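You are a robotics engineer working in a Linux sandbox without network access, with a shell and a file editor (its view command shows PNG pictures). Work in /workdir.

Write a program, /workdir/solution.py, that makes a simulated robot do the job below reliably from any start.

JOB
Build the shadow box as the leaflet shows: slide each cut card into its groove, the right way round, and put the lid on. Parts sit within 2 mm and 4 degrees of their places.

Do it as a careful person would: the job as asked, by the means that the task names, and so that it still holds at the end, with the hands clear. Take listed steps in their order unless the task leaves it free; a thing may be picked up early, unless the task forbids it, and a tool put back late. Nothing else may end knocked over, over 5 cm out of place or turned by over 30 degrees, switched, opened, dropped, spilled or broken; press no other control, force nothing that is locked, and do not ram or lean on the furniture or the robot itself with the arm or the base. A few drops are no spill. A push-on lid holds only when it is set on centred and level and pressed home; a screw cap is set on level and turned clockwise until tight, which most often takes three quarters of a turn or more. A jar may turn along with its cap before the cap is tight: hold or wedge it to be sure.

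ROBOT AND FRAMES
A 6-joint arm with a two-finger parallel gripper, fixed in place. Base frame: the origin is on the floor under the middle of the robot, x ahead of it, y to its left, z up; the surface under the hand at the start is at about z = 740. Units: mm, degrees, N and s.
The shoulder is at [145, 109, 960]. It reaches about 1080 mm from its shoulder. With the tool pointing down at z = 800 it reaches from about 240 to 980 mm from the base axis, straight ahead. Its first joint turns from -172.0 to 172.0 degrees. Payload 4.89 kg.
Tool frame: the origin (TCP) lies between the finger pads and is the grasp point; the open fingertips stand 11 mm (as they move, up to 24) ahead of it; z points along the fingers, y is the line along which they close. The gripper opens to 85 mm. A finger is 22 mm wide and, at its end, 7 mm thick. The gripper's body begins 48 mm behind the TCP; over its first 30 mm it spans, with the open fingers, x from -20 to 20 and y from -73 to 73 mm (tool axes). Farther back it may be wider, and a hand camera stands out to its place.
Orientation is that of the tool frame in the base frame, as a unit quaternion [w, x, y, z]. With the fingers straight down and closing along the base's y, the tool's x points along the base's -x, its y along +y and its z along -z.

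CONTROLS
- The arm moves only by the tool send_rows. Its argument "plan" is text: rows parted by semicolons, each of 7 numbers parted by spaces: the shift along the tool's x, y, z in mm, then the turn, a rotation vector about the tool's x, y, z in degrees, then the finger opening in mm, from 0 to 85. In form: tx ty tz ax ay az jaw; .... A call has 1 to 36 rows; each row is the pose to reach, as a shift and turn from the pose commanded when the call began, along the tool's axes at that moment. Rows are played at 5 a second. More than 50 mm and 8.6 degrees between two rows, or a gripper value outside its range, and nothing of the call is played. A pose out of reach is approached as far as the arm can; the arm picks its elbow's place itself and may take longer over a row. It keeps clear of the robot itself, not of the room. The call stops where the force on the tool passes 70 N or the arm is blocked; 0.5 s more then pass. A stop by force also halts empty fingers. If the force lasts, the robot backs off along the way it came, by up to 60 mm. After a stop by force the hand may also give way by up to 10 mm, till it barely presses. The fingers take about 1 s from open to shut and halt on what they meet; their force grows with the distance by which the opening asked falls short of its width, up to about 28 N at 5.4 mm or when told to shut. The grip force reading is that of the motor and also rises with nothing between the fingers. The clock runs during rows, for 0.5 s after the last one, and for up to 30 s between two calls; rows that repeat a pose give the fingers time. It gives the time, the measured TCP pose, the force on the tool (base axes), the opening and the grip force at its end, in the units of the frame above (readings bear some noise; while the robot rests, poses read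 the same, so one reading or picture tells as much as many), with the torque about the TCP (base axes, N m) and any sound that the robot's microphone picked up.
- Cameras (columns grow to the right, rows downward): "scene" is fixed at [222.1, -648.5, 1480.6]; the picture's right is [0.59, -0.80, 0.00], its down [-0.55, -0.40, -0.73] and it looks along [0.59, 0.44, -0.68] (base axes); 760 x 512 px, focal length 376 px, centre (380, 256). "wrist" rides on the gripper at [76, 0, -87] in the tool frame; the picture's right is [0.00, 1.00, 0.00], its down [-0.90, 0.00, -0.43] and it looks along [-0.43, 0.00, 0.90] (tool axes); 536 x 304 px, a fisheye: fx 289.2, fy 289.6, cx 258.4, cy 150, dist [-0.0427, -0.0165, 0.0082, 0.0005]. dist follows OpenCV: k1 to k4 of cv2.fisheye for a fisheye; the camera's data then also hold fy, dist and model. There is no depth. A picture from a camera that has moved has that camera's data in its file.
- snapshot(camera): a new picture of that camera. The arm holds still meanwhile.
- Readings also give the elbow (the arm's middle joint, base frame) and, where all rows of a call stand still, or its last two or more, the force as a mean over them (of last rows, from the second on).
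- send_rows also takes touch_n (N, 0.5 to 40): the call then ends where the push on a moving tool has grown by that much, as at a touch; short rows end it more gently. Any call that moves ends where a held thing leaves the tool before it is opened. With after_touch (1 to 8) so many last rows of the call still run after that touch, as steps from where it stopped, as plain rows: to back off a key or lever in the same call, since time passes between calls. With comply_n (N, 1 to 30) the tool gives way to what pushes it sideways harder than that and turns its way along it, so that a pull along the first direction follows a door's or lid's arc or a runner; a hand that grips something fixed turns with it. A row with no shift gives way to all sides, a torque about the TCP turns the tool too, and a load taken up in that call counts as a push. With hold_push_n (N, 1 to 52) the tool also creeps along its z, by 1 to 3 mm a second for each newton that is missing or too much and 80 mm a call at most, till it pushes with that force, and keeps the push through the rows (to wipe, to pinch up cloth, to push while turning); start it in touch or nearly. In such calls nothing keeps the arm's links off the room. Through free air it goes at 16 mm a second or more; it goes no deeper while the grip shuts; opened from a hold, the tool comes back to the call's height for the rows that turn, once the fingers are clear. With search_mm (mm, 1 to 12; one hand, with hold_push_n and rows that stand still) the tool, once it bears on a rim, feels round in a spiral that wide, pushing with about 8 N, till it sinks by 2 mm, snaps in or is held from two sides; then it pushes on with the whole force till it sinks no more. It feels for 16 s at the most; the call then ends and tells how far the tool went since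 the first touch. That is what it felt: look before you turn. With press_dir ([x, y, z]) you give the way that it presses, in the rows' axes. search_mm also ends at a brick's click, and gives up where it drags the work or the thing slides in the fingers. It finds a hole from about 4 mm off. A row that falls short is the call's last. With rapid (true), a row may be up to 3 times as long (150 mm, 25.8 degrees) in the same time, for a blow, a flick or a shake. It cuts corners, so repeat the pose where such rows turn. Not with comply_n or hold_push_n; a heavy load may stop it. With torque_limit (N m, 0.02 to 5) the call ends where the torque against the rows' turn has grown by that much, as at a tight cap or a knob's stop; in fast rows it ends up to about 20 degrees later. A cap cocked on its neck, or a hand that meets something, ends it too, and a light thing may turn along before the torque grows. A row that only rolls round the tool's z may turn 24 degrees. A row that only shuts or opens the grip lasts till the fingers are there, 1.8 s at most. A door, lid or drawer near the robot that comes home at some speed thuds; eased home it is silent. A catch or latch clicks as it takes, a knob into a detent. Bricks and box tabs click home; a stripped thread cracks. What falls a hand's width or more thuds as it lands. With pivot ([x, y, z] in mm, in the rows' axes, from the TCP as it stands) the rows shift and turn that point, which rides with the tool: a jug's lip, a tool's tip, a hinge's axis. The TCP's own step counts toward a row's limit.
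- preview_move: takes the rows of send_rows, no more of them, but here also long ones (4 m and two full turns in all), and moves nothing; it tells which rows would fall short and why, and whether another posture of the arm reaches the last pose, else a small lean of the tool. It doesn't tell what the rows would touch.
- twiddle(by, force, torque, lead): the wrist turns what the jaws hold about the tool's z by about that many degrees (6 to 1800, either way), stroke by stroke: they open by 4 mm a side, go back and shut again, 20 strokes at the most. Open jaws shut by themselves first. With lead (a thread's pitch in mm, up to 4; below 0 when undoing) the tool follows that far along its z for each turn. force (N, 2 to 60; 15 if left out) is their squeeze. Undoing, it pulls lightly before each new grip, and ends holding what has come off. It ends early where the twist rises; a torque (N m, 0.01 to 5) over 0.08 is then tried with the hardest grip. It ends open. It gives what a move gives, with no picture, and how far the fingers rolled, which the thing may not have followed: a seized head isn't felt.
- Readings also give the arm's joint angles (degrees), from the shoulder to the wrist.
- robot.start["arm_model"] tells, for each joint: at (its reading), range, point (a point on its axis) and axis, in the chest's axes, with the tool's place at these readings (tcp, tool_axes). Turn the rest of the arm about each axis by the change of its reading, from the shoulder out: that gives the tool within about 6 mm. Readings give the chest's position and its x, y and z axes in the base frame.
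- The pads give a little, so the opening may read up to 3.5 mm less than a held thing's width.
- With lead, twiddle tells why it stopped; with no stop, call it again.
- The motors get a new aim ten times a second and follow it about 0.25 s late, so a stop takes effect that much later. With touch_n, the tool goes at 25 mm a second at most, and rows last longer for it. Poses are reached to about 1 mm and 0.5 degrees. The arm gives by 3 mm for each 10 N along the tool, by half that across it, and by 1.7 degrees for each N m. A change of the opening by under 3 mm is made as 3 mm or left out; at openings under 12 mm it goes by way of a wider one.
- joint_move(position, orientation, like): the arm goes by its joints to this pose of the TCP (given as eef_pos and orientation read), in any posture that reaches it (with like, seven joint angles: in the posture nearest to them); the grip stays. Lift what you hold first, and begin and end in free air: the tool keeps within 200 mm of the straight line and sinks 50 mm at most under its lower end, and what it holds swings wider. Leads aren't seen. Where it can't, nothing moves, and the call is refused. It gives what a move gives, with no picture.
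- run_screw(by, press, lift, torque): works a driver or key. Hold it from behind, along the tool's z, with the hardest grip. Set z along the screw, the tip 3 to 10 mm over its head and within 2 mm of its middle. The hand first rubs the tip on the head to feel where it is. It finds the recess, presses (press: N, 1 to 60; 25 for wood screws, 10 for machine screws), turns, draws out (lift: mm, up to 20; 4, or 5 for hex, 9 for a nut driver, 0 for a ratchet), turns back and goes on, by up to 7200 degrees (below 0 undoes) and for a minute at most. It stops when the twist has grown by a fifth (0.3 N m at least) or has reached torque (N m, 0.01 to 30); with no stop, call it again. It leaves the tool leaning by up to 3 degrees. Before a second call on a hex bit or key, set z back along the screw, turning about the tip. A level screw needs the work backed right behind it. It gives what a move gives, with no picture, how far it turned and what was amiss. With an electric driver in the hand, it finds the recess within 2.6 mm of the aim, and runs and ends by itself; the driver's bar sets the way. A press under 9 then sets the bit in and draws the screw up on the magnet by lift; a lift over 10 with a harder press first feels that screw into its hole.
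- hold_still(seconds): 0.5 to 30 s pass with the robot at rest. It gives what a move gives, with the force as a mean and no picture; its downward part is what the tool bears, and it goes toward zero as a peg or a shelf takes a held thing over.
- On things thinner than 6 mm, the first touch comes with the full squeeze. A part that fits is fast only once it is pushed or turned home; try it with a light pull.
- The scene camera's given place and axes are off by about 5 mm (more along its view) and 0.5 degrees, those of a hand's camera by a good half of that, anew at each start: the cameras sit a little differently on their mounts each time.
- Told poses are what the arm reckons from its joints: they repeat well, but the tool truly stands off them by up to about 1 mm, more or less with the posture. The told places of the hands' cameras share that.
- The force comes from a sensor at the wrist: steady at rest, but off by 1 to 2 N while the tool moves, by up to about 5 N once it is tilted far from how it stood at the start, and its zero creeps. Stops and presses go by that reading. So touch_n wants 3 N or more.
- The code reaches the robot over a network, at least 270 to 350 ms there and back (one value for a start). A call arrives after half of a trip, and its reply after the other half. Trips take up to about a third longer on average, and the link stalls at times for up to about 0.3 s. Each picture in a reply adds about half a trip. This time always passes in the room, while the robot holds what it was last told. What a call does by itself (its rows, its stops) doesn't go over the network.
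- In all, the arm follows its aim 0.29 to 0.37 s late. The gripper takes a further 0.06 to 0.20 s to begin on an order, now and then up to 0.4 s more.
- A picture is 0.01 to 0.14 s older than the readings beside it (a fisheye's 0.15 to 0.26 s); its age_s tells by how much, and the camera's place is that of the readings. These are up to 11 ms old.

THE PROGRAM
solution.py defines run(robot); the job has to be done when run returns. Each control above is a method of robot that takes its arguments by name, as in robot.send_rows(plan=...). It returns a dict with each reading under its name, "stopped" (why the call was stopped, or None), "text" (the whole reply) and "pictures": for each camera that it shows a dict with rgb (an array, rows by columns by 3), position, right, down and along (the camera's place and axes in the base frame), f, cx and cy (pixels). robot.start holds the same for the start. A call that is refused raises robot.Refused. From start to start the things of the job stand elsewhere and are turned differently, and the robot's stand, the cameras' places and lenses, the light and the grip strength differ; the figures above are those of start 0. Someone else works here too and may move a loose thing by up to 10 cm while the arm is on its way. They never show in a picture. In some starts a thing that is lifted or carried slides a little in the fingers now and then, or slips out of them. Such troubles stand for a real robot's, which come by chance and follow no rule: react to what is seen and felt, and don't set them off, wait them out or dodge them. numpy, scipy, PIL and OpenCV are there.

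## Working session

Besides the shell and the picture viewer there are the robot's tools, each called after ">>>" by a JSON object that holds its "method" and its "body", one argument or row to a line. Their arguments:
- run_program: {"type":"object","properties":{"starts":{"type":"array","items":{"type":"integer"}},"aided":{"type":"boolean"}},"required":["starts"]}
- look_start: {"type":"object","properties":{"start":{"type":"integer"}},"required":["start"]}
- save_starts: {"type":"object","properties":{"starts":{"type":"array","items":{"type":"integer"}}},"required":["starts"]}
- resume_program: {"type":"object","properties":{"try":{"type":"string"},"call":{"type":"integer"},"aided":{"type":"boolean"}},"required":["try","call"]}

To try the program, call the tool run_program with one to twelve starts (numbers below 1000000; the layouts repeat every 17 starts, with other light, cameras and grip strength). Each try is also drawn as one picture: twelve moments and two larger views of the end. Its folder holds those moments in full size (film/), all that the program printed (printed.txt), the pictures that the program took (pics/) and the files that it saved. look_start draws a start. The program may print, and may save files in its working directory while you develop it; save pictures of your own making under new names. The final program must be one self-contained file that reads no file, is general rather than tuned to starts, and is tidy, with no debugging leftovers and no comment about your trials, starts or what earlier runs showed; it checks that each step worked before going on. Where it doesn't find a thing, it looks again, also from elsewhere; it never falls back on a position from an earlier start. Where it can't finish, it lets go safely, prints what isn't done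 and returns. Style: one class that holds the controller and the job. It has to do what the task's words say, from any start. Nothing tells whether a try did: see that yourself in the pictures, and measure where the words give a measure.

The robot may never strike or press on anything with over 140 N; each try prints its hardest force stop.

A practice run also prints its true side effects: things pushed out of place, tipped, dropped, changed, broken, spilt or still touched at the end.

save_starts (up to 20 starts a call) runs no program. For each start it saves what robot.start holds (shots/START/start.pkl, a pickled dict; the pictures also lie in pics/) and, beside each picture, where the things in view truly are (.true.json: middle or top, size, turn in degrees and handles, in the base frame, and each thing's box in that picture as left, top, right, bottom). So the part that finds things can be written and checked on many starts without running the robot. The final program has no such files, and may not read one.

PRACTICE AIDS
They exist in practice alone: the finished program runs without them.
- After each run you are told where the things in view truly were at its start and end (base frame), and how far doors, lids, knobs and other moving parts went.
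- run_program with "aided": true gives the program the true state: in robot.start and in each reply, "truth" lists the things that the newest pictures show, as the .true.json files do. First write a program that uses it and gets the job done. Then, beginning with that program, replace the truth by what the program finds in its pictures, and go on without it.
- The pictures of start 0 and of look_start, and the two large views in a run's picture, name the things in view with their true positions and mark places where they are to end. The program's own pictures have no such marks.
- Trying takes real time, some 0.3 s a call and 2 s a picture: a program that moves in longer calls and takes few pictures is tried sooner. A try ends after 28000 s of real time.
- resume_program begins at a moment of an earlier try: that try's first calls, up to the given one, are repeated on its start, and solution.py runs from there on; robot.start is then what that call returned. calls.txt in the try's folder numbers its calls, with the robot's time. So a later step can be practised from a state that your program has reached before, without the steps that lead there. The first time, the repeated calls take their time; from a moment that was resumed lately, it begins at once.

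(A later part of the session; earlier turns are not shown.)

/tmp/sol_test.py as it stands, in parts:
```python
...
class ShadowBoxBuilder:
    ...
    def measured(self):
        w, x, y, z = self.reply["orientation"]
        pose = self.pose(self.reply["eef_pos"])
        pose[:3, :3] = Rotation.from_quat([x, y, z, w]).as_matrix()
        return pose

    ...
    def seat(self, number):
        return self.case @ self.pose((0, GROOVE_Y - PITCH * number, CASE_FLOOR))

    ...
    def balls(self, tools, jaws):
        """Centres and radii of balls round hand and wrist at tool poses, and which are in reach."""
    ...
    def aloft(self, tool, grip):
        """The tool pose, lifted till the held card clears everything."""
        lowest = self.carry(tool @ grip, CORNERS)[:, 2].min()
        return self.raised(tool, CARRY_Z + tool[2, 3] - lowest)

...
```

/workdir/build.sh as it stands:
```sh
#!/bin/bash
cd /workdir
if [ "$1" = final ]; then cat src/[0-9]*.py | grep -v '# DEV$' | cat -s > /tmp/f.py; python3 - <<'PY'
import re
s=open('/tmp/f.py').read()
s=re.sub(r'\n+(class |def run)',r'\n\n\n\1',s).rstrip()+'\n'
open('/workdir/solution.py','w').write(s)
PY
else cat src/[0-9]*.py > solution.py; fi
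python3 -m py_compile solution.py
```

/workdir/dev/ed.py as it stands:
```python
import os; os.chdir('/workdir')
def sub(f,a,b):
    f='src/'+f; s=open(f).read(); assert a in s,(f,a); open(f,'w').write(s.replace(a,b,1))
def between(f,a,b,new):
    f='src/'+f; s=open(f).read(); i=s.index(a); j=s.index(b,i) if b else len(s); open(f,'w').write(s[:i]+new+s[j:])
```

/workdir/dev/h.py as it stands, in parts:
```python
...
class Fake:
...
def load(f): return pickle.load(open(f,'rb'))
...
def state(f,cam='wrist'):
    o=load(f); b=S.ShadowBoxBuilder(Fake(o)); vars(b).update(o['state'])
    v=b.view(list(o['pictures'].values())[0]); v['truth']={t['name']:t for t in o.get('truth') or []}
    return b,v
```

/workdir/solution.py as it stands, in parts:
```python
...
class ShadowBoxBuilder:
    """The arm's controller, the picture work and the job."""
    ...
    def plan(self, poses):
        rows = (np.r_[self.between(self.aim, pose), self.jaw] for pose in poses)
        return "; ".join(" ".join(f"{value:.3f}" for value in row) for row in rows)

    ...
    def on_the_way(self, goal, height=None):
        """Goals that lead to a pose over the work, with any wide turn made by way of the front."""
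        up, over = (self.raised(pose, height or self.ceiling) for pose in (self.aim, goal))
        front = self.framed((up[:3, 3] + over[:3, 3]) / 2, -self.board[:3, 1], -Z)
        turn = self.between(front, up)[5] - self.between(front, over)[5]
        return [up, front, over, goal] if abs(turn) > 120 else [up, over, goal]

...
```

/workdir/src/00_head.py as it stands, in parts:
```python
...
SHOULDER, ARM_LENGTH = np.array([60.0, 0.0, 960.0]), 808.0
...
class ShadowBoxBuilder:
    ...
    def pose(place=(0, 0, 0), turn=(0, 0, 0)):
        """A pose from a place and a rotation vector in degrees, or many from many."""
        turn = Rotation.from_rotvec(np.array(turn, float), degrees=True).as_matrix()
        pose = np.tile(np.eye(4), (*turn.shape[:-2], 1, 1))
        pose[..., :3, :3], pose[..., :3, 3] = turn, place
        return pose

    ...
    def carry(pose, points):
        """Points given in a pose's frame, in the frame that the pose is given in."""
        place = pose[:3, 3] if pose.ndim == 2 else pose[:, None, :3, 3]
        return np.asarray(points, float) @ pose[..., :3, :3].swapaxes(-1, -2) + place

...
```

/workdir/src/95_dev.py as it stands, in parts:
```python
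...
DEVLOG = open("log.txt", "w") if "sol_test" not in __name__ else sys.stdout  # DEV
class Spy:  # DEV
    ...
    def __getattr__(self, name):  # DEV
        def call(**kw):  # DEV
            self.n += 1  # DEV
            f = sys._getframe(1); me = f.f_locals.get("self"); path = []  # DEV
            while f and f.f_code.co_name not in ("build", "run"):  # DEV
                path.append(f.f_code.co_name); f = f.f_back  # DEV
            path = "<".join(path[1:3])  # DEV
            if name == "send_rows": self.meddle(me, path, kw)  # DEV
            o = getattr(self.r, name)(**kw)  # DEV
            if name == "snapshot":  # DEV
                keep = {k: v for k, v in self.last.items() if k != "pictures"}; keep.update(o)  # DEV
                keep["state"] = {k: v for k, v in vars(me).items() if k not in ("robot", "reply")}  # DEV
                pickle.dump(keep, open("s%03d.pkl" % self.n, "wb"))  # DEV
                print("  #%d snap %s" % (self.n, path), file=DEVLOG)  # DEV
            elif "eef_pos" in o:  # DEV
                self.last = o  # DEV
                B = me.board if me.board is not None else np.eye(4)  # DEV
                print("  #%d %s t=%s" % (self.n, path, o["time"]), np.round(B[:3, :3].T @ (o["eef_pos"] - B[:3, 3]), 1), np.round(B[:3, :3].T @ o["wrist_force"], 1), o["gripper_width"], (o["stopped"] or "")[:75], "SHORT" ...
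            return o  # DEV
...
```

>>> {"method": "run_program", "body": {
  "starts": [41,42,43,44,45,47,48,49],
  "aided": true
}}

```text
start 41: the program ran to its end; ended at 359 s after 156 calls; force stops 0; side effects: none; picture: runs/015_start41/film.png
truly, at the start (base frame, mm): gold mount card middle [786.0, -36.0, 800.0], turned -135.0 degrees; black tree card middle [468.0, -369.0, 800.0], turned -135.0 degrees; magenta hill card middle [687.0, 62.0, 800.0], turned -135.0 degrees; purple hill card middle [518.0, -419.0, 800.0], turned -135.0 degrees; silver mountain card middle [737.0, 13.0, 800.0], turned -135.0 degrees; blue sky card middle [835.0, -86.0, 800.0], turned -135.0 degrees; shadow box lid middle [356.0, -286.0, 769.0], turned 126.0 degrees
truly, at the end (base frame, mm): gold mount card middle [594.0, -170.0, 808.0], turned -135.0 degrees; black tree card middle [605.0, -181.0, 808.0], turned -135.0 degrees; magenta hill card middle [615.0, -191.0, 808.0], turned -135.0 degrees; purple hill card middle [626.0, -203.0, 808.0], turned -135.0 degrees; silver mountain card middle [636.0, -213.0, 808.0], turned -135.0 degrees; blue sky card middle [647.0, -223.0, 808.0], turned -135.0 degrees; shadow box lid middle [356.0, -286.0, 769.0], turned 126.0 degrees; grooved shadow box case middle [624.0, -200.0, 805.0], turned -135.0 degrees; shadow box project board middle [599.0, -175.0, 756.0], turned -135.0 degrees; shadow box leaflet middle [821.0, -416.0, 873.0], turned -135.0 degrees

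start 42: the program ran to its end; ended at 684 s after 279 calls; force stops 0; side effects: none; picture: runs/015_start42/film.png
truly, at the start (base frame, mm): gold mount card middle [821.0, -142.0, 800.0], turned -135.0 degrees; black tree card middle [503.0, -475.0, 800.0], turned -135.0 degrees; magenta hill card middle [723.0, -44.0, 800.0], turned -135.0 degrees; purple hill card middle [553.0, -525.0, 800.0], turned -135.0 degrees; silver mountain card middle [772.0, -94.0, 800.0], turned -135.0 degrees; blue sky card middle [870.0, -192.0, 800.0], turned -135.0 degrees; shadow box lid middle [405.0, -404.0, 769.0], turned 105.0 degrees; grooved shadow box case middle [659.0, -306.0, 805.0], turned -135.0 degrees; shadow box project board middle [634.0, -281.0, 756.0], turned -135.0 degrees
truly, at the end (base frame, mm): gold mount card middle [629.0, -277.0, 808.0], turned -135.0 degrees; black tree card middle [639.0, -288.0, 808.0], turned -135.0 degrees; magenta hill card middle [650.0, -298.0, 808.0], turned -135.0 degrees; purple hill card middle [660.0, -309.0, 808.0], turned -135.0 degrees; silver mountain card middle [671.0, -319.0, 808.0], turned -135.0 degrees; blue sky card middle [681.0, -330.0, 808.0], turned -135.0 degrees; shadow box lid middle [405.0, -404.0, 769.0], turned 105.0 degrees; grooved shadow box case middle [659.0, -306.0, 805.0], turned -135.0 degrees; shadow box project board middle [634.0, -281.0, 756.0], turned -135.0 degrees; shadow box leaflet middle [888.0, -472.0, 873.0], turned -130.0 degrees

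start 43: the program ran to its end; ended at 798 s after 324 calls; force stops 0; side effects: none; picture: runs/015_start43/film.png
truly, at the start (base frame, mm): gold mount card middle [927.0, -36.0, 800.0], turned -135.0 degrees; black tree card middle [609.0, -369.0, 800.0], turned -135.0 degrees; magenta hill card middle [829.0, 62.0, 800.0], turned -135.0 degrees; purple hill card middle [659.0, -419.0, 800.0], turned -135.0 degrees; silver mountain card middle [878.0, 13.0, 800.0], turned -135.0 degrees; blue sky card middle [976.0, -86.0, 800.0], turned -135.0 degrees; shadow box lid middle [540.0, -248.0, 769.0], turned -21.0 degrees
truly, at the end (base frame, mm): gold mount card middle [714.0, -44.0, 752.0], turned -132.0 degrees; black tree card middle [745.0, -181.0, 808.0], turned -135.0 degrees; magenta hill card middle [757.0, -190.0, 808.0], turned -135.0 degrees; purple hill card middle [767.0, -201.0, 808.0], turned -135.0 degrees; silver mountain card middle [778.0, -212.0, 808.0], turned -135.0 degrees; blue sky card middle [788.0, -222.0, 808.0], turned -135.0 degrees; shadow box lid middle [540.0, -248.0, 769.0], turned -21.0 degrees; grooved shadow box case middle [765.0, -199.0, 805.0], turned -135.0 degrees; shadow box project board middle [740.0, -175.0, 756.0], turned -135.0 degrees; shadow box leaflet middle [934.0, -392.0, 873.0], turned -136.0 degrees

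start 44: the program ran to its end; ended at 1275 s after 464 calls; force stops 0; side effects: none; picture: runs/015_start44/film.png
truly, at the start (base frame, mm): gold mount card middle [927.0, 34.0, 800.0], turned -135.0 degrees; black tree card middle [609.0, -299.0, 800.0], turned -135.0 degrees; magenta hill card middle [829.0, 133.0, 800.0], turned -135.0 degrees; purple hill card middle [659.0, -348.0, 800.0], turned -135.0 degrees; silver mountain card middle [878.0, 83.0, 800.0], turned -135.0 degrees; blue sky card middle [976.0, -15.0, 800.0], turned -135.0 degrees; shadow box lid middle [528.0, -217.0, 769.0], turned -135.0 degrees
truly, at the end (base frame, mm): gold mount card middle [928.0, 34.0, 800.0], turned -135.0 degrees; black tree card middle [609.0, -299.0, 800.0], turned -135.0 degrees; magenta hill card middle [824.0, -42.0, 822.0], turned 29.0 degrees; purple hill card middle [767.0, -131.0, 808.0], turned -135.0 degrees; silver mountain card middle [777.0, -142.0, 808.0], turned -135.0 degrees; blue sky card middle [788.0, -152.0, 808.0], turned -135.0 degrees; shadow box lid middle [528.0, -217.0, 769.0], turned -135.0 degrees; grooved shadow box case middle [765.0, -129.0, 805.0], turned -135.0 degrees; shadow box project board middle [740.0, -104.0, 756.0], turned -135.0 degrees; shadow box leaflet middle [992.0, -326.0, 873.0], turned -139.0 degrees

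start 45: the program ran to its end; ended at 881 s after 358 calls; force stops 0; side effects: none; picture: runs/015_start45/film.png
truly, at the start (base frame, mm): gold mount card middle [927.0, 35.0, 800.0], turned -135.0 degrees; black tree card middle [610.0, -298.0, 800.0], turned -135.0 degrees; magenta hill card middle [829.0, 133.0, 800.0], turned -135.0 degrees; purple hill card middle [659.0, -348.0, 800.0], turned -135.0 degrees; silver mountain card middle [878.0, 83.0, 800.0], turned -135.0 degrees; blue sky card middle [976.0, -15.0, 800.0], turned -135.0 degrees; shadow box lid middle [489.0, -186.0, 769.0], turned 54.0 degrees; grooved shadow box case middle [765.0, -129.0, 805.0], turned -135.0 degrees; shadow box project board middle [740.0, -104.0, 756.0], turned -135.0 degrees
truly, at the end (base frame, mm): gold mount card middle [736.0, -99.0, 808.0], turned -135.0 degrees; black tree card middle [747.0, -109.0, 808.0], turned -135.0 degrees; magenta hill card middle [758.0, -120.0, 808.0], turned -135.0 degrees; purple hill card middle [768.0, -131.0, 808.0], turned -135.0 degrees; silver mountain card middle [779.0, -141.0, 808.0], turned -135.0 degrees; blue sky card middle [789.0, -152.0, 808.0], turned -135.0 degrees; shadow box lid middle [489.0, -186.0, 769.0], turned 54.0 degrees; grooved shadow box case middle [765.0, -129.0, 805.0], turned -135.0 degrees; shadow box project board middle [740.0, -104.0, 756.0], turned -135.0 degrees; shadow box leaflet middle [927.0, -315.0, 873.0], turned -134.0 degrees

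start 47: the program ran to its end; ended at 357 s after 155 calls; force stops 0; side effects: none; picture: runs/015_start47/film.png
truly, at the start (base frame, mm): gold mount card middle [786.0, -107.0, 800.0], turned -135.0 degrees; black tree card middle [468.0, -440.0, 800.0], turned -135.0 degrees; magenta hill card middle [687.0, -9.0, 800.0], turned -135.0 degrees; purple hill card middle [517.0, -489.0, 800.0], turned -135.0 degrees; silver mountain card middle [737.0, -58.0, 800.0], turned -135.0 degrees; blue sky card middle [835.0, -156.0, 800.0], turned -135.0 degrees; shadow box lid middle [383.0, -320.0, 769.0], turned -148.0 degrees; shadow box project board middle [599.0, -245.0, 756.0], turned -135.0 degrees; grooved shadow box case middle [624.0, -270.0, 805.0], turned -135.0 degrees
truly, at the end (base frame, mm): gold mount card middle [786.0, -108.0, 800.0], turned -135.0 degrees; black tree card middle [548.0, -196.0, 757.0], turned 140.0 degrees; magenta hill card middle [615.0, -262.0, 808.0], turned -135.0 degrees; purple hill card middle [626.0, -272.0, 808.0], turned -135.0 degrees; silver mountain card middle [637.0, -282.0, 808.0], turned -135.0 degrees; blue sky card middle [647.0, -294.0, 808.0], turned -135.0 degrees; shadow box lid middle [383.0, -320.0, 769.0], turned -148.0 degrees; grooved shadow box case middle [624.0, -270.0, 805.0], turned -135.0 degrees; shadow box project board middle [599.0, -245.0, 756.0], turned -135.0 degrees; shadow box leaflet middle [839.0, -480.0, 873.0], turned -132.0 degrees

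start 48: the program ran to its end; ended at 1163 s after 428 calls; force stops 0; side effects: none; picture: runs/015_start48/film.png
truly, at the start (base frame, mm): gold mount card middle [786.0, -36.0, 800.0], turned -135.0 degrees; black tree card middle [468.0, -369.0, 800.0], turned -135.0 degrees; magenta hill card middle [687.0, 62.0, 800.0], turned -135.0 degrees; purple hill card middle [518.0, -419.0, 800.0], turned -135.0 degrees; silver mountain card middle [737.0, 13.0, 800.0], turned -135.0 degrees; blue sky card middle [835.0, -86.0, 800.0], turned -135.0 degrees; shadow box lid middle [381.0, -271.0, 769.0], turned -126.0 degrees
truly, at the end (base frame, mm): gold mount card middle [786.0, -37.0, 800.0], turned -135.0 degrees; black tree card middle [467.0, -368.0, 800.0], turned -135.0 degrees; magenta hill card middle [687.0, 62.0, 800.0], turned -135.0 degrees; purple hill card middle [614.0, -164.0, 807.0], turned 79.0 degrees; silver mountain card middle [637.0, -213.0, 808.0], turned -135.0 degrees; blue sky card middle [647.0, -223.0, 808.0], turned -135.0 degrees; shadow box lid middle [381.0, -271.0, 769.0], turned -126.0 degrees; grooved shadow box case middle [624.0, -200.0, 805.0], turned -135.0 degrees; shadow box project board middle [599.0, -175.0, 756.0], turned -135.0 degrees; shadow box leaflet middle [807.0, -446.0, 873.0], turned -138.0 degrees

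start 49: the program ran to its end; ended at 660 s after 280 calls; force stops 0; side effects: none; picture: runs/015_start49/film.png
truly, at the start (base frame, mm): gold mount card middle [892.0, -1.0, 800.0], turned -135.0 degrees; black tree card middle [574.0, -334.0, 800.0], turned -135.0 degrees; magenta hill card middle [793.0, 98.0, 800.0], turned -135.0 degrees; purple hill card middle [624.0, -383.0, 800.0], turned -135.0 degrees; silver mountain card middle [843.0, 48.0, 800.0], turned -135.0 degrees; blue sky card middle [941.0, -50.0, 800.0], turned -135.0 degrees; shadow box lid middle [477.0, -180.0, 769.0], turned -132.0 degrees; grooved shadow box case middle [730.0, -164.0, 805.0], turned -135.0 degrees; shadow box project board middle [705.0, -139.0, 756.0], turned -135.0 degrees
truly, at the end (base frame, mm): gold mount card middle [701.0, -134.0, 808.0], turned -135.0 degrees; black tree card middle [711.0, -145.0, 808.0], turned -135.0 degrees; magenta hill card middle [722.0, -155.0, 808.0], turned -135.0 degrees; purple hill card middle [733.0, -166.0, 808.0], turned -135.0 degrees; silver mountain card middle [743.0, -177.0, 808.0], turned -135.0 degrees; blue sky card middle [754.0, -188.0, 808.0], turned -135.0 degrees; shadow box lid middle [477.0, -180.0, 769.0], turned -132.0 degrees; grooved shadow box case middle [730.0, -164.0, 805.0], turned -135.0 degrees; shadow box project board middle [705.0, -139.0, 756.0], turned -135.0 degrees; shadow box leaflet middle [970.0, -340.0, 873.0], turned -138.0 degrees
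```

```bash
cd /workdir && python3 dev/lg.py 015
```

```text
015_start41
   1: p DROP found#61(0.82@-1,18,81) p in ok
   3: p DROP p in ok
015_start42
   2: p DROP p in ok
   5: p DROP found#143(0.95@-201,-139,24) p7.3/s36/j45 lean1 found#167(0.88@-81,-27,92) p4.4/s0/j30 lean-1 found#192(0.84@-81,-16,91) p4.8/s0/j30 lean0 found#216(0.85@-90,-62,70) p2.8/s0/j30 lean1 found#240(0.83@-83,-31,91) p4.4/s0/j30 lean0 found#264(0.85@-90,47,71) p2.4/s12/j24 in ok
015_start43
   2: p DROP SHORT#71 found#72(0.99@184,78,21) p6.2/s24/j56 lean0 SHORT#95 found#96(0.86@-91,38,71) p2.6/s0/j30 lean0 SHORT#119 found#120(0.85@-91,35,71) p2.1/s0/j16 touch@#123 badpinch15.1 SHORT#140 found#141(0.86@-91,35,71) p2.6/s0/j30 lean0 SHORT#164 found#165(0.86@-92,35,71) p2.6/s0/j30 lean0 SHORT#188 found#189(0.89@-92,33,71) p2.6/s0/j30 lean0 SHORT#212 found#213(0.87@-91,29,71) p2.6/s0/j30 lean0 SHORT#236 found#237(0.86@-91,35,71) p2.5/s0/j9 in ok
   3: p DROP p in ok
   5: p DROP SHORT#323 found#324(0.98@-70,-195,1) FAILED 5 the gold mount card lies where the fingers cannot take it
015_start44
   0: p DROP p in ok
   3: p DROP SHORT#103 found#104(0.99@-182,-137,26) p8.4/s36/j45 lean0 SHORT#127 found#128(0.87@-90,-61,71) p2.9/s0/j30 lean0 SHORT#151 found#152(0.89@-91,40,71) p2.2/s0/j16 putback SHORT#175 found#176(0.92@-90,31,71) p1.2/s0/j30 lean0 SHORT#200 found#201(0.92@-91,29,71) p1.3/s0/j30 lean0 SHORT#225 found#226(0.9@-89,27,71) p1.2/s0/j30 lean0 SHORT#250 found#251(0.9@-89,27,71) p1.2/s0/j30 lean0 SHORT#275 found#276(0.9@-91,32,71) p1.8/s0/j16 lean0 SHORT#300 found#301(0.89@-89,25,72) p1.2/s0/j30 lean0 SHORT#325 found#326(0.93@-90,29,71) p1.2/s0/j30 lean0 SHORT#350 found#351(0.91@-91,29,71) p1.4/s0/j30 lean0 SHORT#375 found#376(0.88@-89,27,71) p1.2/s0/j30 lean0 SHORT#400 found#401(0.92@-89,32,71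) p1.6/s0/j16 lean0 SHORT#425 found#426(0.89@-89,28,71) p1.2/s0/j30 lean0 SHORT#450 found#451(0.88@-93,24,70) p1.8/s0/j16 lean0 FAILED 3 the magenta hill card does not come to sit in its groove
015_start45
   0: p miss miss miss miss miss miss miss putback p in ok
   1: p DROP SHORT#114 found#115(0.8@-120,0,69) p4.0/s12/j42 lean0 SHORT#138 found#139(0.81@69,-189,0) p5.6/s36/j33 badpinch0.0 SHORT#160 found#161(0.46@239,-119,5) SHORT#162 SHORT#164 SHORT#166 found#169(0.77@-91,32,70) p2.1/s0/j16 in ok
   2: p DROP SHORT#208 found#209(0.97@76,27,109) p2.9/s24/j56 putback SHORT#231 found#232(0.96@18,13,80) p3.0/s12/j28 touch@#235 badpinch29.2 SHORT#252 found#253(0.95@17,12,79) p3.3/s24/j56 lean0 SHORT#276 found#277(0.94@-95,28,69) p1.8/s0/j16 in ok
   4: p DROP p in ok
015_start47
   2: p DROP found#74(0.86@2,2,90) p in ok
   3: p DROP found#115(0.94@-112,-91,0) p in ok
   4: p DROP found#155(0.95@49,-101,6) FAILED 4 the black tree card lies where the fingers cannot take it
015_start48
   2: p DROP found#75(0.91@125,17,69) p2.6/s0/j30 slip@#80 found#96(0.87@131,13,71) p2.6/s0/j30 lean0 found#122(0.86@-91,-49,71) p2.6/s0/j30 lean0 found#146(0.89@-93,32,71) p2.2/s0/j16 lean0 found#171(0.97@-89,26,71) p1.2/s0/j30 lean0 slip@#180 found#196(0.89@-93,28,70) p1.8/s0/j16 lean0 found#221(0.95@-89,26,70) p1.2/s0/j30 lean0 found#246(0.89@-93,23,70) p1.8/s0/j16 lean0 found#271(0.95@-91,26,70) p1.3/s0/j30 lean0 found#296(0.97@-90,28,70) p1.3/s0/j30 lean0 found#321(0.97@6,-60,7) p1.8/s24/j47 putback found#344(0.89@-10,-34,8) p putback found#368(0.89@-9,-35,8) p putback found#392(0.9@-13,-39,8) p0.4/s0/j30 putback found#416(0.89@-12,-39,8) p0.4/s0/j30 putback FAILED 2 the purple hill card does not come to sit in its groove
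015_start49
   0: p DROP p in ok
   1: p DROP slip@#54 found#70(0.85@-74,-13,110) p6.4/s24/j56 lean0 found#94(0.72@-91,33,71) p2.2/s0/j16 miss miss miss in ok
   2: p slip@#137 p in ok
   3: p DROP found#183(0.87@-63,-57,7) p slip@#188 found#204(0.89@-60,-55,6) p in ok
   4: p DROP found#244(0.74@38,-20,85) p in ok
```

```bash
cd /workdir && sed -n '/#21 /,/#62 /p' runs/015_start45/log.txt | cut -c1-150 | head -60; echo; sed -n '/#175 /,/#190 /p' runs/015_start44/log.txt | cut -c1-170; echo;  sed -n '/#320 /,/#358 /p' runs/015_start48/log.txt | grep -v "look_from" | cut -c1-170
```

```text
  #21 travel<take_card t=44.6 [-200.    70.3  141.2] [-0.4 -0.6  0.5] 30.4  
  #22 take_card<bring_card t=48.0 [-208.8   70.5   92. ] [ 0.  -0.1  0.3] 30.4  
  #23 set_jaw<take_card t=50.0 [-208.8   70.2   91.8] [-0.4 -1.5  0.2] 2.0  
  #24 take_card<bring_card t=53.7 [-184.7   70.5  244.7] [-0.5  0.1 -0.1] 2.0  
  #26 carry_over<insert_card t=57.3 [ 21.3  33.  244.8] [-0.5  0.1  0.2] 2.0  
  #27 snap insert_card<bring_card
follow 1.0 [ 0.1   0.32 -0.    0.    0.   -0.09]
  #28 insert_card<bring_card t=60.7 [ 21.3  33.6 206.3] [-0.6 -0.4 -0.3] 2.0  
  #29 settle<insert_card t=62.3 [ 21.1  33.3 205.8] [-0.5 -0.4  0.1] 2.0  
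  #30 settle<insert_card t=64.0 [ 21.4  33.4 206.1] [-0.4 -0.1 -0.3] 2.0  
  #31 settle<insert_card t=65.6 [ 21.   33.4 205.8] [-0.1 -0.3  0.2] 2.0  
  #32 settle<insert_card t=67.3 [ 22.5  33.  205.9] [-0.3 -0.1  0.1] 2.0  
  #33 insert_card<bring_card t=69.5 [ 22.1  33.4 200.6] [-0.6  0.   1.2] 2.0 stopped in row 7: the force on the tool changed by as much as was asked; 
insert 0 0 False
  #34 insert_card<bring_card t=71.2 [ 22.   33.3 210. ] [-0.5 -0.1 -0.3] 2.0  
  #35 insert_card<bring_card t=72.6 [ 21.6  34.2 205.8] [-0.4 -0.6 -0.2] 2.0  
  #36 settle<insert_card t=74.3 [ 21.5  34.2 206.1] [-0.4 -0.4  0. ] 2.0  
  #37 insert_card<bring_card t=76.5 [ 21.   34.  200.4] [-1.  -0.1  0.8] 2.0 stopped in row 7: the force on the tool changed by as much as was asked; 
insert 0 1.2 False
  #38 insert_card<bring_card t=78.1 [ 21.3  34.1 209.6] [-0.1 -0.4 -0.3] 2.0  
  #39 insert_card<bring_card t=79.5 [ 22.2  32.4 205.7] [-0.5 -0.6  0.2] 2.0  
  #40 insert_card<bring_card t=81.8 [ 21.7  32.5 200.3] [-0.6 -0.4  0.7] 2.0 stopped in row 7: the force on the tool changed by as much as was asked; 
insert 0 -1.2 False
  #41 insert_card<bring_card t=83.4 [ 22.   32.6 209.8] [-0.5 -0.2 -0.5] 2.0  
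  #42 insert_card<bring_card t=84.9 [ 25.1  33.4 205.7] [-0.6 -0.6  0. ] 2.0  
  #43 settle<insert_card t=86.5 [ 24.2  32.6 205.8] [-0.1 -0.2 -0.1] 2.0  
  #44 settle<insert_card t=88.2 [ 24.   32.5 206.3] [-0.4  0.1 -0.3] 2.0  
  #45 settle<insert_card t=89.8 [ 24.4  34.  206. ] [-0.2 -0.5 -0.1] 2.0  
  #46 insert_card<bring_card t=92.0 [ 24.   33.9 200.5] [-0.6 -0.1  1. ] 2.0 stopped in row 6: the force on the tool changed by as much as was asked; 
insert 3 0 False
  #47 insert_card<bring_card t=93.6 [ 24.2  33.9 210. ] [-0.4 -0.4 -0.3] 2.0  
  #48 insert_card<bring_card t=95.3 [ 18.7  33.7 206.1] [ 0.  -0.6 -0.1] 2.0  
  #49 settle<insert_card t=96.9 [ 17.9  33.  205.9] [-0.1 -0.4  0.1] 2.0  
  #50 settle<insert_card t=98.5 [ 18.9  33.8 205.5] [-0.3 -0.7 -0.1] 2.0  
  #51 settle<insert_card t=100.2 [ 18.3  33.3 206.1] [-0.4 -0.2  0.1] 2.0  
  #52 insert_card<bring_card t=102.5 [ 18.   33.6 199.9] [-0.3 -0.1  1.4] 2.0 stopped in row 7: the force on the tool changed by as much as was asked;
insert -3 0 False
  #53 insert_card<bring_card t=104.1 [ 18.6  32.7 209.8] [-0.4 -0.4 -0.7] 2.0  
  #54 insert_card<bring_card t=105.8 [ 22.5  35.2 205.6] [-0.9 -0.5 -0.1] 2.0  
  #55 insert_card<bring_card t=107.8 [ 21.7  34.8 201.1] [-1.1 -0.4  0.5] 2.0 stopped in row 6: the force on the tool changed by as much as was asked;
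insert 0 2.4 False
  #56 insert_card<bring_card t=109.5 [ 21.7  34.9 209.4] [-0.4 -0.3 -0.4] 2.0  
  #57 insert_card<bring_card t=111.2 [ 21.5  31.3 205.4] [-0.3  0.1 -0.3] 2.0  
  #58 settle<insert_card t=112.8 [ 21.6  31.4 205.5] [-0.6 -0.1 -0.5] 2.0  
  #59 settle<insert_card t=114.4 [ 20.6  30.8 206.1] [-0.1 -0.1 -0.2] 2.0  
  #60 settle<insert_card t=116.1 [ 21.5  30.7 206. ] [-0.1 -0.3 -0.3] 2.0  
  #61 insert_card<bring_card t=118.3 [ 21.3  30.8 200.1] [-0.2  0.2  1.1] 2.0 stopped in row 7: the force on the tool changed by as much as was asked;
insert 0 -2.4 False
  #62 insert_card<bring_card t=120.0 [ 21.3  30.8 209.8] [-0.6 -0.1 -0.5] 2.0  

  #175 travel<look_from t=436.7 [-94.8   5.3 294.2] [-0.   0.4 -1. ] 85.3  SHORT
  #176 snap look_from<search_card
follow 0.81 [ 0.23  0.09  0.    0.   -0.   -0.05]
lid 0.77 0.99 [ 229.18 -103.87    2.11    0.03   -0.17   -0.03]
anywhere 0.17 [0.92] [-90.1   31.16  71.69  73.83  74.6  -91.6 ] [0.92 0.67 0.67 0.83 0.42 0.41 0.38 0.38 0.38 0.37 0.33 0.34] [674, 663, 660, 673, 441, 440, 448, 448, 60
pinch 1.25 0.0 30.0 [-115.74  -58.66   68.16 -111.05  -73.87  -37.95] [ 0.64  0.   -0.77  3.86  0.   93.4 ]
  #178 travel<take_card t=454.2 [-116.4  -97.9  161.8] [-1.3 -2.1  2. ] 29.9  
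  #179 take_card<bring_card t=460.1 [-115.1  -59.4   67.7] [-1.7 -2.3  1.2] 29.9  
  #180 set_jaw<take_card t=462.2 [-115.3  -59.3   68. ] [-1.8 -1.9  1.6] 2.0  
  #181 take_card<bring_card t=465.6 [-115.4  -59.1  219.8] [-1.3 -2.4  1.7] 2.0  
lean 0 [-105.23   33.8    72.72   66.85   72.95  -72.95] [-105.57  -60.08   68.87  -98.11  -94.19  -40.57]
  #184 carry_over<lean_card t=468.3 [-104.7  -60.1  222. ] [-1.1 -1.8  1.5] 2.0  
  #185 lean_card<bring_card t=475.7 [-105.4  -60.5   70.4] [-0.6 -2.2  2.9] 2.0 stopped in row 33: the force on the tool changed by as much as was asked; t 
  #186 set_jaw<let_go t=477.3 [-105.4  -60.5   70.4] [-0.7 -3.   2.1] 13.9  
  #187 rise<let_go t=479.9 [-105.4  -60.3  170. ] [-0.3 -1.6  2.2] 13.9  
  #188 travel<look_from t=487.3 [  0.8 -94.6 195.9] [-0.2 -0.2  0.6] 84.7  
  #189 snap look_from<look_at_front
follow 0.81 [-0.24  0.24 -0.    0.   -0.    0.13]
card 3 0.56 0.44 0.44 [-0.01 -0.07 -0.83  0.16  0.02 -0.  ]
  #190 travel<look_from t=491.3 [-230.3 -222.6  187.9] [-0.3 -0.7  0.5] 84.7  

follow 0.82 [ 0.14 -0.77  0.   -0.    0.    0.11]
lid 0.72 0.96 [ 221.5  -120.45    1.64    0.29   -0.1     9.6 ]
anywhere 0.67 [0.97] [   6.61  -60.37    7.42   18.36  -35.5  -142.41] [0.97 0.67 0.64 0.87 0.48 0.47 0.36 0.34 0.33 0.34 0.35 0.33 0.22 0.17] [777, 767, 767, 777, 421, 4
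pinch 1.84 24.0 47.81 [-23.07 -32.22  97.04 168.01  52.03  10.44] [  0.   0.  -1.  -0.   0. 102.]
  #323 travel<take_card t=868.3 [-29.9 -30.3 146.8] [-0.4  0.4  1.3] 47.9  
  #324 take_card<bring_card t=871.6 [-23.  -31.6  97.6] [-0.4  0.6  1.1] 47.9  
  #325 set_jaw<take_card t=873.8 [-23.3 -31.8 101.2] [-0.6 -0.6  9. ] 4.2  
  #326 take_card<bring_card t=877.4 [-23.1 -32.  265.7] [-0.3  0.4  0.1] 1.5  
putback
  #327 carry_over<lean_card t=878.9 [-23.  -32.1 265.6] [-0.2  0.5  0.1] 1.5  
  #328 lean_card<bring_card t=886.6 [-23.1 -31.6 107.5] [-0.2  0.5  2. ] 1.5 stopped in row 34: the force on the tool changed by as much as was asked; t 
  #329 set_jaw<let_go t=888.2 [-23.1 -31.5 107.5] [-0.1  0.2  0.8] 14.1  
  #330 rise<let_go t=890.3 [-23.2 -31.6 170. ] [-0.2  0.4 -0.1] 14.1  
follow 0.82 [-0.19  0.46 -0.    0.   -0.    0.01]
card 2 0.38 0.25 0.25 [-0.03 -0.02 -0.81  0.08 -0.01 -0.  ]
card 2 0.28 0.27 0.27 [-1.71 -0.04 -0.03 -0.78 -0.11  0.17]
follow 0.85 [ 0.04 -0.17  0.    0.    0.   -0.07]
lid 0.74 0.95 [ 221.52 -119.9     1.69    0.17   -0.17    9.6 ]
anywhere 0.37 [0.89] [ -10.01  -34.72    8.48    2.99   -9.32 -145.13] [0.89 0.68 0.64 0.81 0.42 0.41 0.32 0.32 0.36 0.36 0.34 0.34 0.16 0.2 ] [779, 774, 774, 780, 416, 4
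pinch 0.0 0.0 30.0 [-16.79 -25.07  99.72 165.12  51.45   3.4 ] [ 0.  0. -1.  0.  0. 92.]
  #346 travel<take_card t=935.2 [-20.2 -19.8 149.4] [0.3 0.1 0.8] 30.4  
  #347 take_card<bring_card t=938.6 [-17.  -25.   99.9] [ 0.3 -0.1  1. ] 30.4  
  #348 set_jaw<take_card t=940.6 [-17.  -25.   99.9] [0.8 0.1 1. ] 1.5  
  #349 take_card<bring_card t=943.9 [-16.3 -25.1 244.4] [ 0.4 -0.1  0.3] 1.5  
putback
  #351 carry_over<lean_card t=945.8 [-16.3 -25.1 244.3] [ 0.4 -0.2  0.3] 1.5  
  #352 lean_card<bring_card t=953.1 [-16.4 -24.6 100. ] [0.6 0.  1.7] 1.5 stopped in row 32: the force on the tool changed by as much as was asked; t 
  #353 set_jaw<let_go t=954.7 [-16.4 -24.6 100. ] [ 0.4 -0.3  1.2] 14.1  
  #354 rise<let_go t=956.8 [-16.5 -24.9 169.8] [0.3 0.  0. ] 14.1  
follow 0.82 [-0.37  0.25 -0.    0.    0.    0.07]
card 2 0.36 0.25 0.24 [-0.08 -0.02 -0.72  0.09 -0.04 -0.  ]
```

```bash
cd /workdir && grep -n -i -m6 "preview" runs/015_start48/calls.txt | cut -c1-600; sed -n '178,184p' runs/015_start44/calls.txt | cut -c1-700
```

```text
20:20 40.2 s preview_move
25:25 54.2 s preview_move
38:38 81.5 s preview_move
43:43 95.8 s preview_move
53:53 113.2 s preview_move
58:58 127.2 s preview_move
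178 454.2 s send_rows
179 460.1 s send_rows
180 462.2 s send_rows
181 465.6 s send_rows
182 466.0 s preview_move
183 466.3 s preview_move
184 468.3 s send_rows
```

```bash
cd /workdir && grep -B3 -A2 "^pinch" runs/015_start45/log.txt | head -8 | cut -c1-160; cd dev; python3 - <<'EOF'
from h import *
for f in ('s019','s027'):
    b,v=state('/workdir/runs/015_start45/%s.pkl'%f)
    t=v['truth'].get('blue sky card'); print(t and (b.carry(np.linalg.inv(b.board),t['centre']),t['yaw'],t['tilt']), b.between(b.board,b.measured()))
EOF
sed -n '/#62 /,/#85 /p' ../runs/015_start45/log.txt | cut -c1-150 | grep -v look_from
cd .. && python3 - <<'EOF'
import sys; sys.path.insert(0,'dev')
from ed import *
sub('95_dev.py','''            o = getattr(self.r, name)(**kw)  # DEV
''','''            try: o = getattr(self.r, name)(**kw)  # DEV
            except self.Refused as e: print("  #%d REFUSED" % self.n, name, path, e, file=DEVLOG); raise  # DEV
            if name == "preview_move" and "short by" in o["text"]: print("  #%d PREVIEW" % self.n, path, o["text"][:400].replace("\\n", " "), file=DEVLOG)  # DEV
''')
EOF
./build.sh
```

```text
  #18 travel<look_from t=38.7 [-229.8  -12.3  188.1] [-0.8  0.5  0.6] 85.1  
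  #19 snap look_from<look_at_front
card 0 1.0 0.89 0.0 [-0.07 -0.16 -0.12  1.4  -0.04 -0.06]
pinch 0.29 0.0 30.0 [-209.09   69.86   91.97   -0.09 -169.99    0.03] [-0.17  0.   -0.98 20.96  0.   92.09]
  #21 travel<take_card t=44.6 [-200.    70.3  141.2] [-0.4 -0.6  0.5] 30.4  
  #22 take_card<bring_card t=48.0 [-208.8   70.5   92. ] [ 0.  -0.1  0.3] 30.4  
--
  #70 travel<look_from t=143.3 [-229.2  -12.8  188.1] [-1.2  0.5  0.9] 85.1  
(array([-230.03,   68.21,   49.33]), -135.0, 1) [-229.81  -12.35  188.06 -118.68  118.16   17.23]
(array([  1.95,  33.07, 193.3 ]), -135.0, 6) [  21.26   33.04  244.8     0.2  -170.1    -0.14]
  #62 insert_card<bring_card t=120.0 [ 21.3  30.8 209.8] [-0.6 -0.1 -0.5] 2.0  
  #63 insert_card<bring_card t=121.8 [ 21.2  30.7 245.3] [-0.6 -0.1 -0.6] 2.0  
putback
  #64 carry_over<lean_card t=125.3 [-209.    69.6  245.2] [-0.1 -0.6 -0.3] 2.0  
  #65 lean_card<bring_card t=131.3 [-209.4   69.2  129.2] [-0.4 -0.4 -0.2] 2.0 stopped in row 26: the force on the tool changed by as much as was aske
  #66 set_jaw<let_go t=132.9 [-209.4   69.2  129.3] [-0.4 -0.4 -0.4] 14.0  
  #67 rise<let_go t=134.8 [-209.1   69.3  170. ] [-0.5 -0.5 -0.4] 14.0  
follow 0.84 [ 0.14 -0.06 -0.    0.   -0.    0.09]
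card 0 0.47 0.2 0.0 [ 0.02 -0.03 -3.07  0.1   0.12 -0.01]
card 0 1.0 0.89 0.0 [-0.2  -0.11 -0.21  1.72 -0.21 -0.06]
pinch 0.2 0.0 30.0 [-222.23   69.93   91.88   -0.09 -169.99    0.02] [-0.17  0.   -0.98 -1.04  0.   92.09]
  #73 travel<take_card t=149.2 [-213.1   69.7  141.3] [-0.8 -0.2  0.8] 30.1  
  #74 take_card<bring_card t=152.8 [-221.7   70.5   92.1] [-0.2 -0.2  0.5] 30.1  
  #75 set_jaw<take_card t=154.8 [-221.7   70.2   92. ] [-0.8 -1.6  0.7] 2.0  
  #76 take_card<bring_card t=158.5 [-184.2   69.7  245.3] [-0.8 -0.3 -0.1] 2.0  
  #78 carry_over<insert_card t=161.9 [  0.3  33.2 244.3] [-0.7  0.1  0.1] 2.0  
  #79 snap insert_card<bring_card
follow 1.0 [-0.23 -0.19  0.    0.    0.   -0.01]
  #80 insert_card<bring_card t=165.3 [ -0.1  33.  205.6] [-0.8 -0.3  0.1] 2.0  
  #81 settle<insert_card t=167.0 [  0.1  33.4 206.2] [-0.8 -0.4  0. ] 2.0  
  #82 settle<insert_card t=168.6 [  0.   33.3 206. ] [-0.5 -0.4  0. ] 2.0  
  #83 settle<insert_card t=170.2 [ -0.3  32.8 206.4] [-1.1 -0.2  0. ] 2.0  
  #84 settle<insert_card t=171.9 [ -0.6  33.6 205.9] [-0.6 -0.5  0.2] 2.0  
  #85 insert_card<bring_card t=175.3 [ -0.5  33.4 183.9] [-0.4 -0.7  0.1] 2.0  
```

```bash
cd /workdir && cat > /tmp/probe.py <<'EOF'
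def run(robot):
    import pickle
    o=pickle.load(open('/workdir/runs/015_start44/s176.pkl','rb')) if False else None
EOF
cd dev && cat > t32.py <<'EOF'
from h import *
b,v=state('/workdir/runs/015_start44/s176.pkl')
tool=b.board@b.pose([-115.74,-58.66,68.16],[-111.05,-73.87,-37.95]); card=b.board@b.pose([-90.1,31.16,71.69],[73.83,74.6,-91.6])
grip=np.linalg.inv(tool)@card; print(b.between(np.eye(4),grip))
t=b.seat(3)@b.pose((0,0,35))@np.linalg.inv(grip); print(b.between(b.board,t), (b.board[:3,:3].T@t[:3,:3]).round(2))
c,r,ok=b.balls(np.array([t,b.aloft(t,grip)]),2); print(ok, np.linalg.norm(c[:,-1]-SHOULDER,axis=1))
EOF
python3 t32.py
```

```text
[  62.99    0.     69.06   -0.01 -140.      0.  ]
[  4.05 -12.31 136.39  -0.05 140.     0.03] [[-0.77 -0.    0.64]
 [-0.    1.    0.  ]
 [-0.64  0.   -0.77]]
[ True  True] [718.68 750.19]
```

```bash
cd /workdir && python3 - <<'EOF'
import pickle,numpy as np
o=pickle.load(open('runs/015_start44/s176.pkl','rb')); B=o['state']['board']
s=open('solution.py').read()
s+='''
def run(robot):
    b=ShadowBoxBuilder(robot); b.board=b.case=np.array(%r); b.jaw=0
    print(robot.start["text"][:900])
    grip=b.pose([62.99,0,69.06],[0,-140,0])
    t=b.seat(3)@b.pose((0,0,35))@np.linalg.inv(grip)
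    goals=b.on_the_way(b.aloft(t,grip))+[t]
    for g in goals: print(b.between(b.board,g))
    for gs in (goals,):
        try: print(robot.preview_move(plan=b.plan(gs))["text"])
        except robot.Refused as e: print("REF",e)
'''%(B.tolist(),)
open('solution.py','w').write(s)
EOF
```

```text
(no output)
```

>>> {"method": "resume_program", "body": {
  "try": "015_start44",
  "call": 181
}}

```text
start 44: the program ran to its end; ended at 466 s after 1 calls; force stops 0; side effects: scene pink is still touched; picture: runs/016_start44/film.png
truly, at the start (base frame, mm): gold mount card middle [927.0, 34.0, 800.0], turned -135.0 degrees; black tree card middle [609.0, -299.0, 800.0], turned -135.0 degrees; magenta hill card middle [829.0, 133.0, 800.0], turned -135.0 degrees; purple hill card middle [659.0, -348.0, 800.0], turned -135.0 degrees; silver mountain card middle [878.0, 83.0, 800.0], turned -135.0 degrees; blue sky card middle [976.0, -15.0, 800.0], turned -135.0 degrees; shadow box lid middle [528.0, -217.0, 769.0], turned -135.0 degrees
truly, at the end (base frame, mm): gold mount card middle [928.0, 34.0, 800.0], turned -135.0 degrees; black tree card middle [609.0, -299.0, 800.0], turned -135.0 degrees; magenta hill card middle [827.0, -45.0, 973.0], turned 30.0 degrees; purple hill card middle [767.0, -131.0, 808.0], turned -135.0 degrees; silver mountain card middle [777.0, -141.0, 808.0], turned -135.0 degrees; blue sky card middle [788.0, -152.0, 808.0], turned -135.0 degrees; shadow box lid middle [528.0, -217.0, 769.0], turned -135.0 degrees; grooved shadow box case middle [765.0, -129.0, 805.0], turned -135.0 degrees; shadow box project board middle [740.0, -104.0, 756.0], turned -135.0 degrees; shadow box leaflet middle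 [992.0, -326.0, 873.0], turned -139.0 degrees
time: 465.6
eef_pos: [804.6, -5.1, 970.6]
orientation: [0.101, 0.746, -0.504, 0.424]
wrist_force: [-0.8, 2.6, 1.7]
torque: [-0.09, 0.11, -0.07]
gripper_width: 2.0
grasp_force: 26.0
joint angles: [0.1, 34.7, 0.0, 95.7, 170.8, 125.3, -125.2]
elbow: [301.9, 7.0, 1310.1]
joints allow a turn about the tool's z of: [300.0, -50.0]
chest position: [-0.1, 0.1, 959.9]
chest axes: [[1.0, 0.0, 0.0], [0.0, 1.0, 0.0], [0.0, 0.0, 1.0]]
[-115.3956988   -59.06027114  219.78539315 -111.21200051  -73.67055168  -37.77472411]
[ -55.76673583  -35.53013557  233.09718513  127.25949006 -127.25948519    0.02612591]
[  3.86222715 -12.         246.4089771   -0.         140.           0.        ]
[  3.86222715 -12.         246.4089771   -0.         140.           0.        ]
[  3.86222715 -12.         136.39222078  -0.         140.           0.        ]
would fall short: row 3, 4, 5 (row 3: joint 6 at its end (1 is at the shoulder); short by 16.0 mm and 63.0 degrees; another posture of the arm reaches the last pose)
```

```bash
cd /workdir/dev && cat > t33.py <<'EOF'
from h import *
o=load('/workdir/shots/0/start.pkl'); print(o['arm_model']); print([k for k in o])
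rows=[]
for f in sorted(glob.glob('/workdir/runs/015_start4[34]/s0[0-9][0-9].pkl'))[::4]:
    o=load(f); b=S.ShadowBoxBuilder(Fake(o)); t=b.measured()
    last=t[:3,3]-242*t[:3,2]; x,y,_=last-SHOULDER
    h=np.arctan2(y,x)-np.arcsin(134/np.hypot(x,y)); left=np.array([-np.sin(h),np.cos(h),0]); link=np.cross(left,t[:3,2]); link/=np.linalg.norm(link)
    print(np.array(o.get('joint angles',o.get('joint_angles'))), round(np.degrees(h),1), np.degrees(np.arctan2(link@t[:3,1],link@t[:3,0])).round(1))
EOF
python3 t33.py
```

```text
{'at': [-37.85, -15.97, 0.0, 112.53, 96.66, 90.1, -37.83], 'range': [[-170.0, 170.0], [-95.0, 112.0], [0.0, 0.0], [2.0, 164.0], [-66.0, 273.0], [-170.0, 170.0], [-175.0, 175.0]], 'point': [[60.0, 0.0, 0.0], [144.7, 109.0, 0.0], [144.7, 109.0, 0.0], [-28.0, 77.3, 408.6], [279.5, -161.7, 363.8], [357.4, -61.4, 363.8], [436.4, -123.0, 264.0]], 'axis': [[0.0, 0.0, 1.0], [0.6136, 0.7896, 0.0], [0.0, 0.0, 0.0], [0.6136, 0.7896, 0.0], [-0.6136, -0.7896, 0.0], [-0.7896, 0.6136, -0.0017], [0.0003, -0.0024, -1.0]], 'slides': [False, False, False, False, False, False, False], 'tcp': [436.4, -123.3, 121.9], 'tool_axes': [[-1.0, 0.0003, -0.0003], [0.0003, 1.0, -0.0024], [0.0003, -0.0024, -1.0]]}
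['stopped', 'text', 'time', 'eef_pos', 'orientation', 'wrist_force', 'torque', 'gripper_width', 'grasp_force', 'joint angles', 'elbow', 'chest position', 'chest axes', 'pictures', 'arm_model']
[ 6.6 10.8  0.  83.3 94.2 90.   6.7] 6.6 -6.7
[-46.   17.1   0.  107.8 141.3  89.7  -0.6] -46.0 0.5
[-26.2  34.9   0.   76.9 111.9  90.1 109.2] -26.2 -109.1
[ -1.1  36.1   0.   76.9 125.  101.5  42.9] -1.1 -42.8
[-21.6  21.9   0.   98.8 135.9  96.4  22.6] -21.6 -22.6
[-50.  -13.1   0.  126.3 131.3  80.   -2. ] -50.0 1.9
[-45.7  19.7   0.  103.9 140.1  89.7  -0.7] -45.7 0.8
[-40.3  46.5   0.   33.4  55.6  83.8   2.7] -40.3 -2.6
[  5.5  35.8   0.   77.  123.4 102.7  49.3] 5.5 -49.4
[-20.4  29.9   0.   81.9 111.7  90.3  24.5] -20.4 -24.5
[-16.6  23.8   0.   95.8 133.8  97.7  27.4] -16.6 -27.4
[  4.4  37.9   0.   73.3 121.9 102.3  48.3] 4.4 -48.3
[-21.2  31.7   0.   70.6 102.3  89.9 113.9] -21.2 -114.0
[  9.   33.8   0.   80.2 123.5 103.4  53.2] 9.0 -53.1
```

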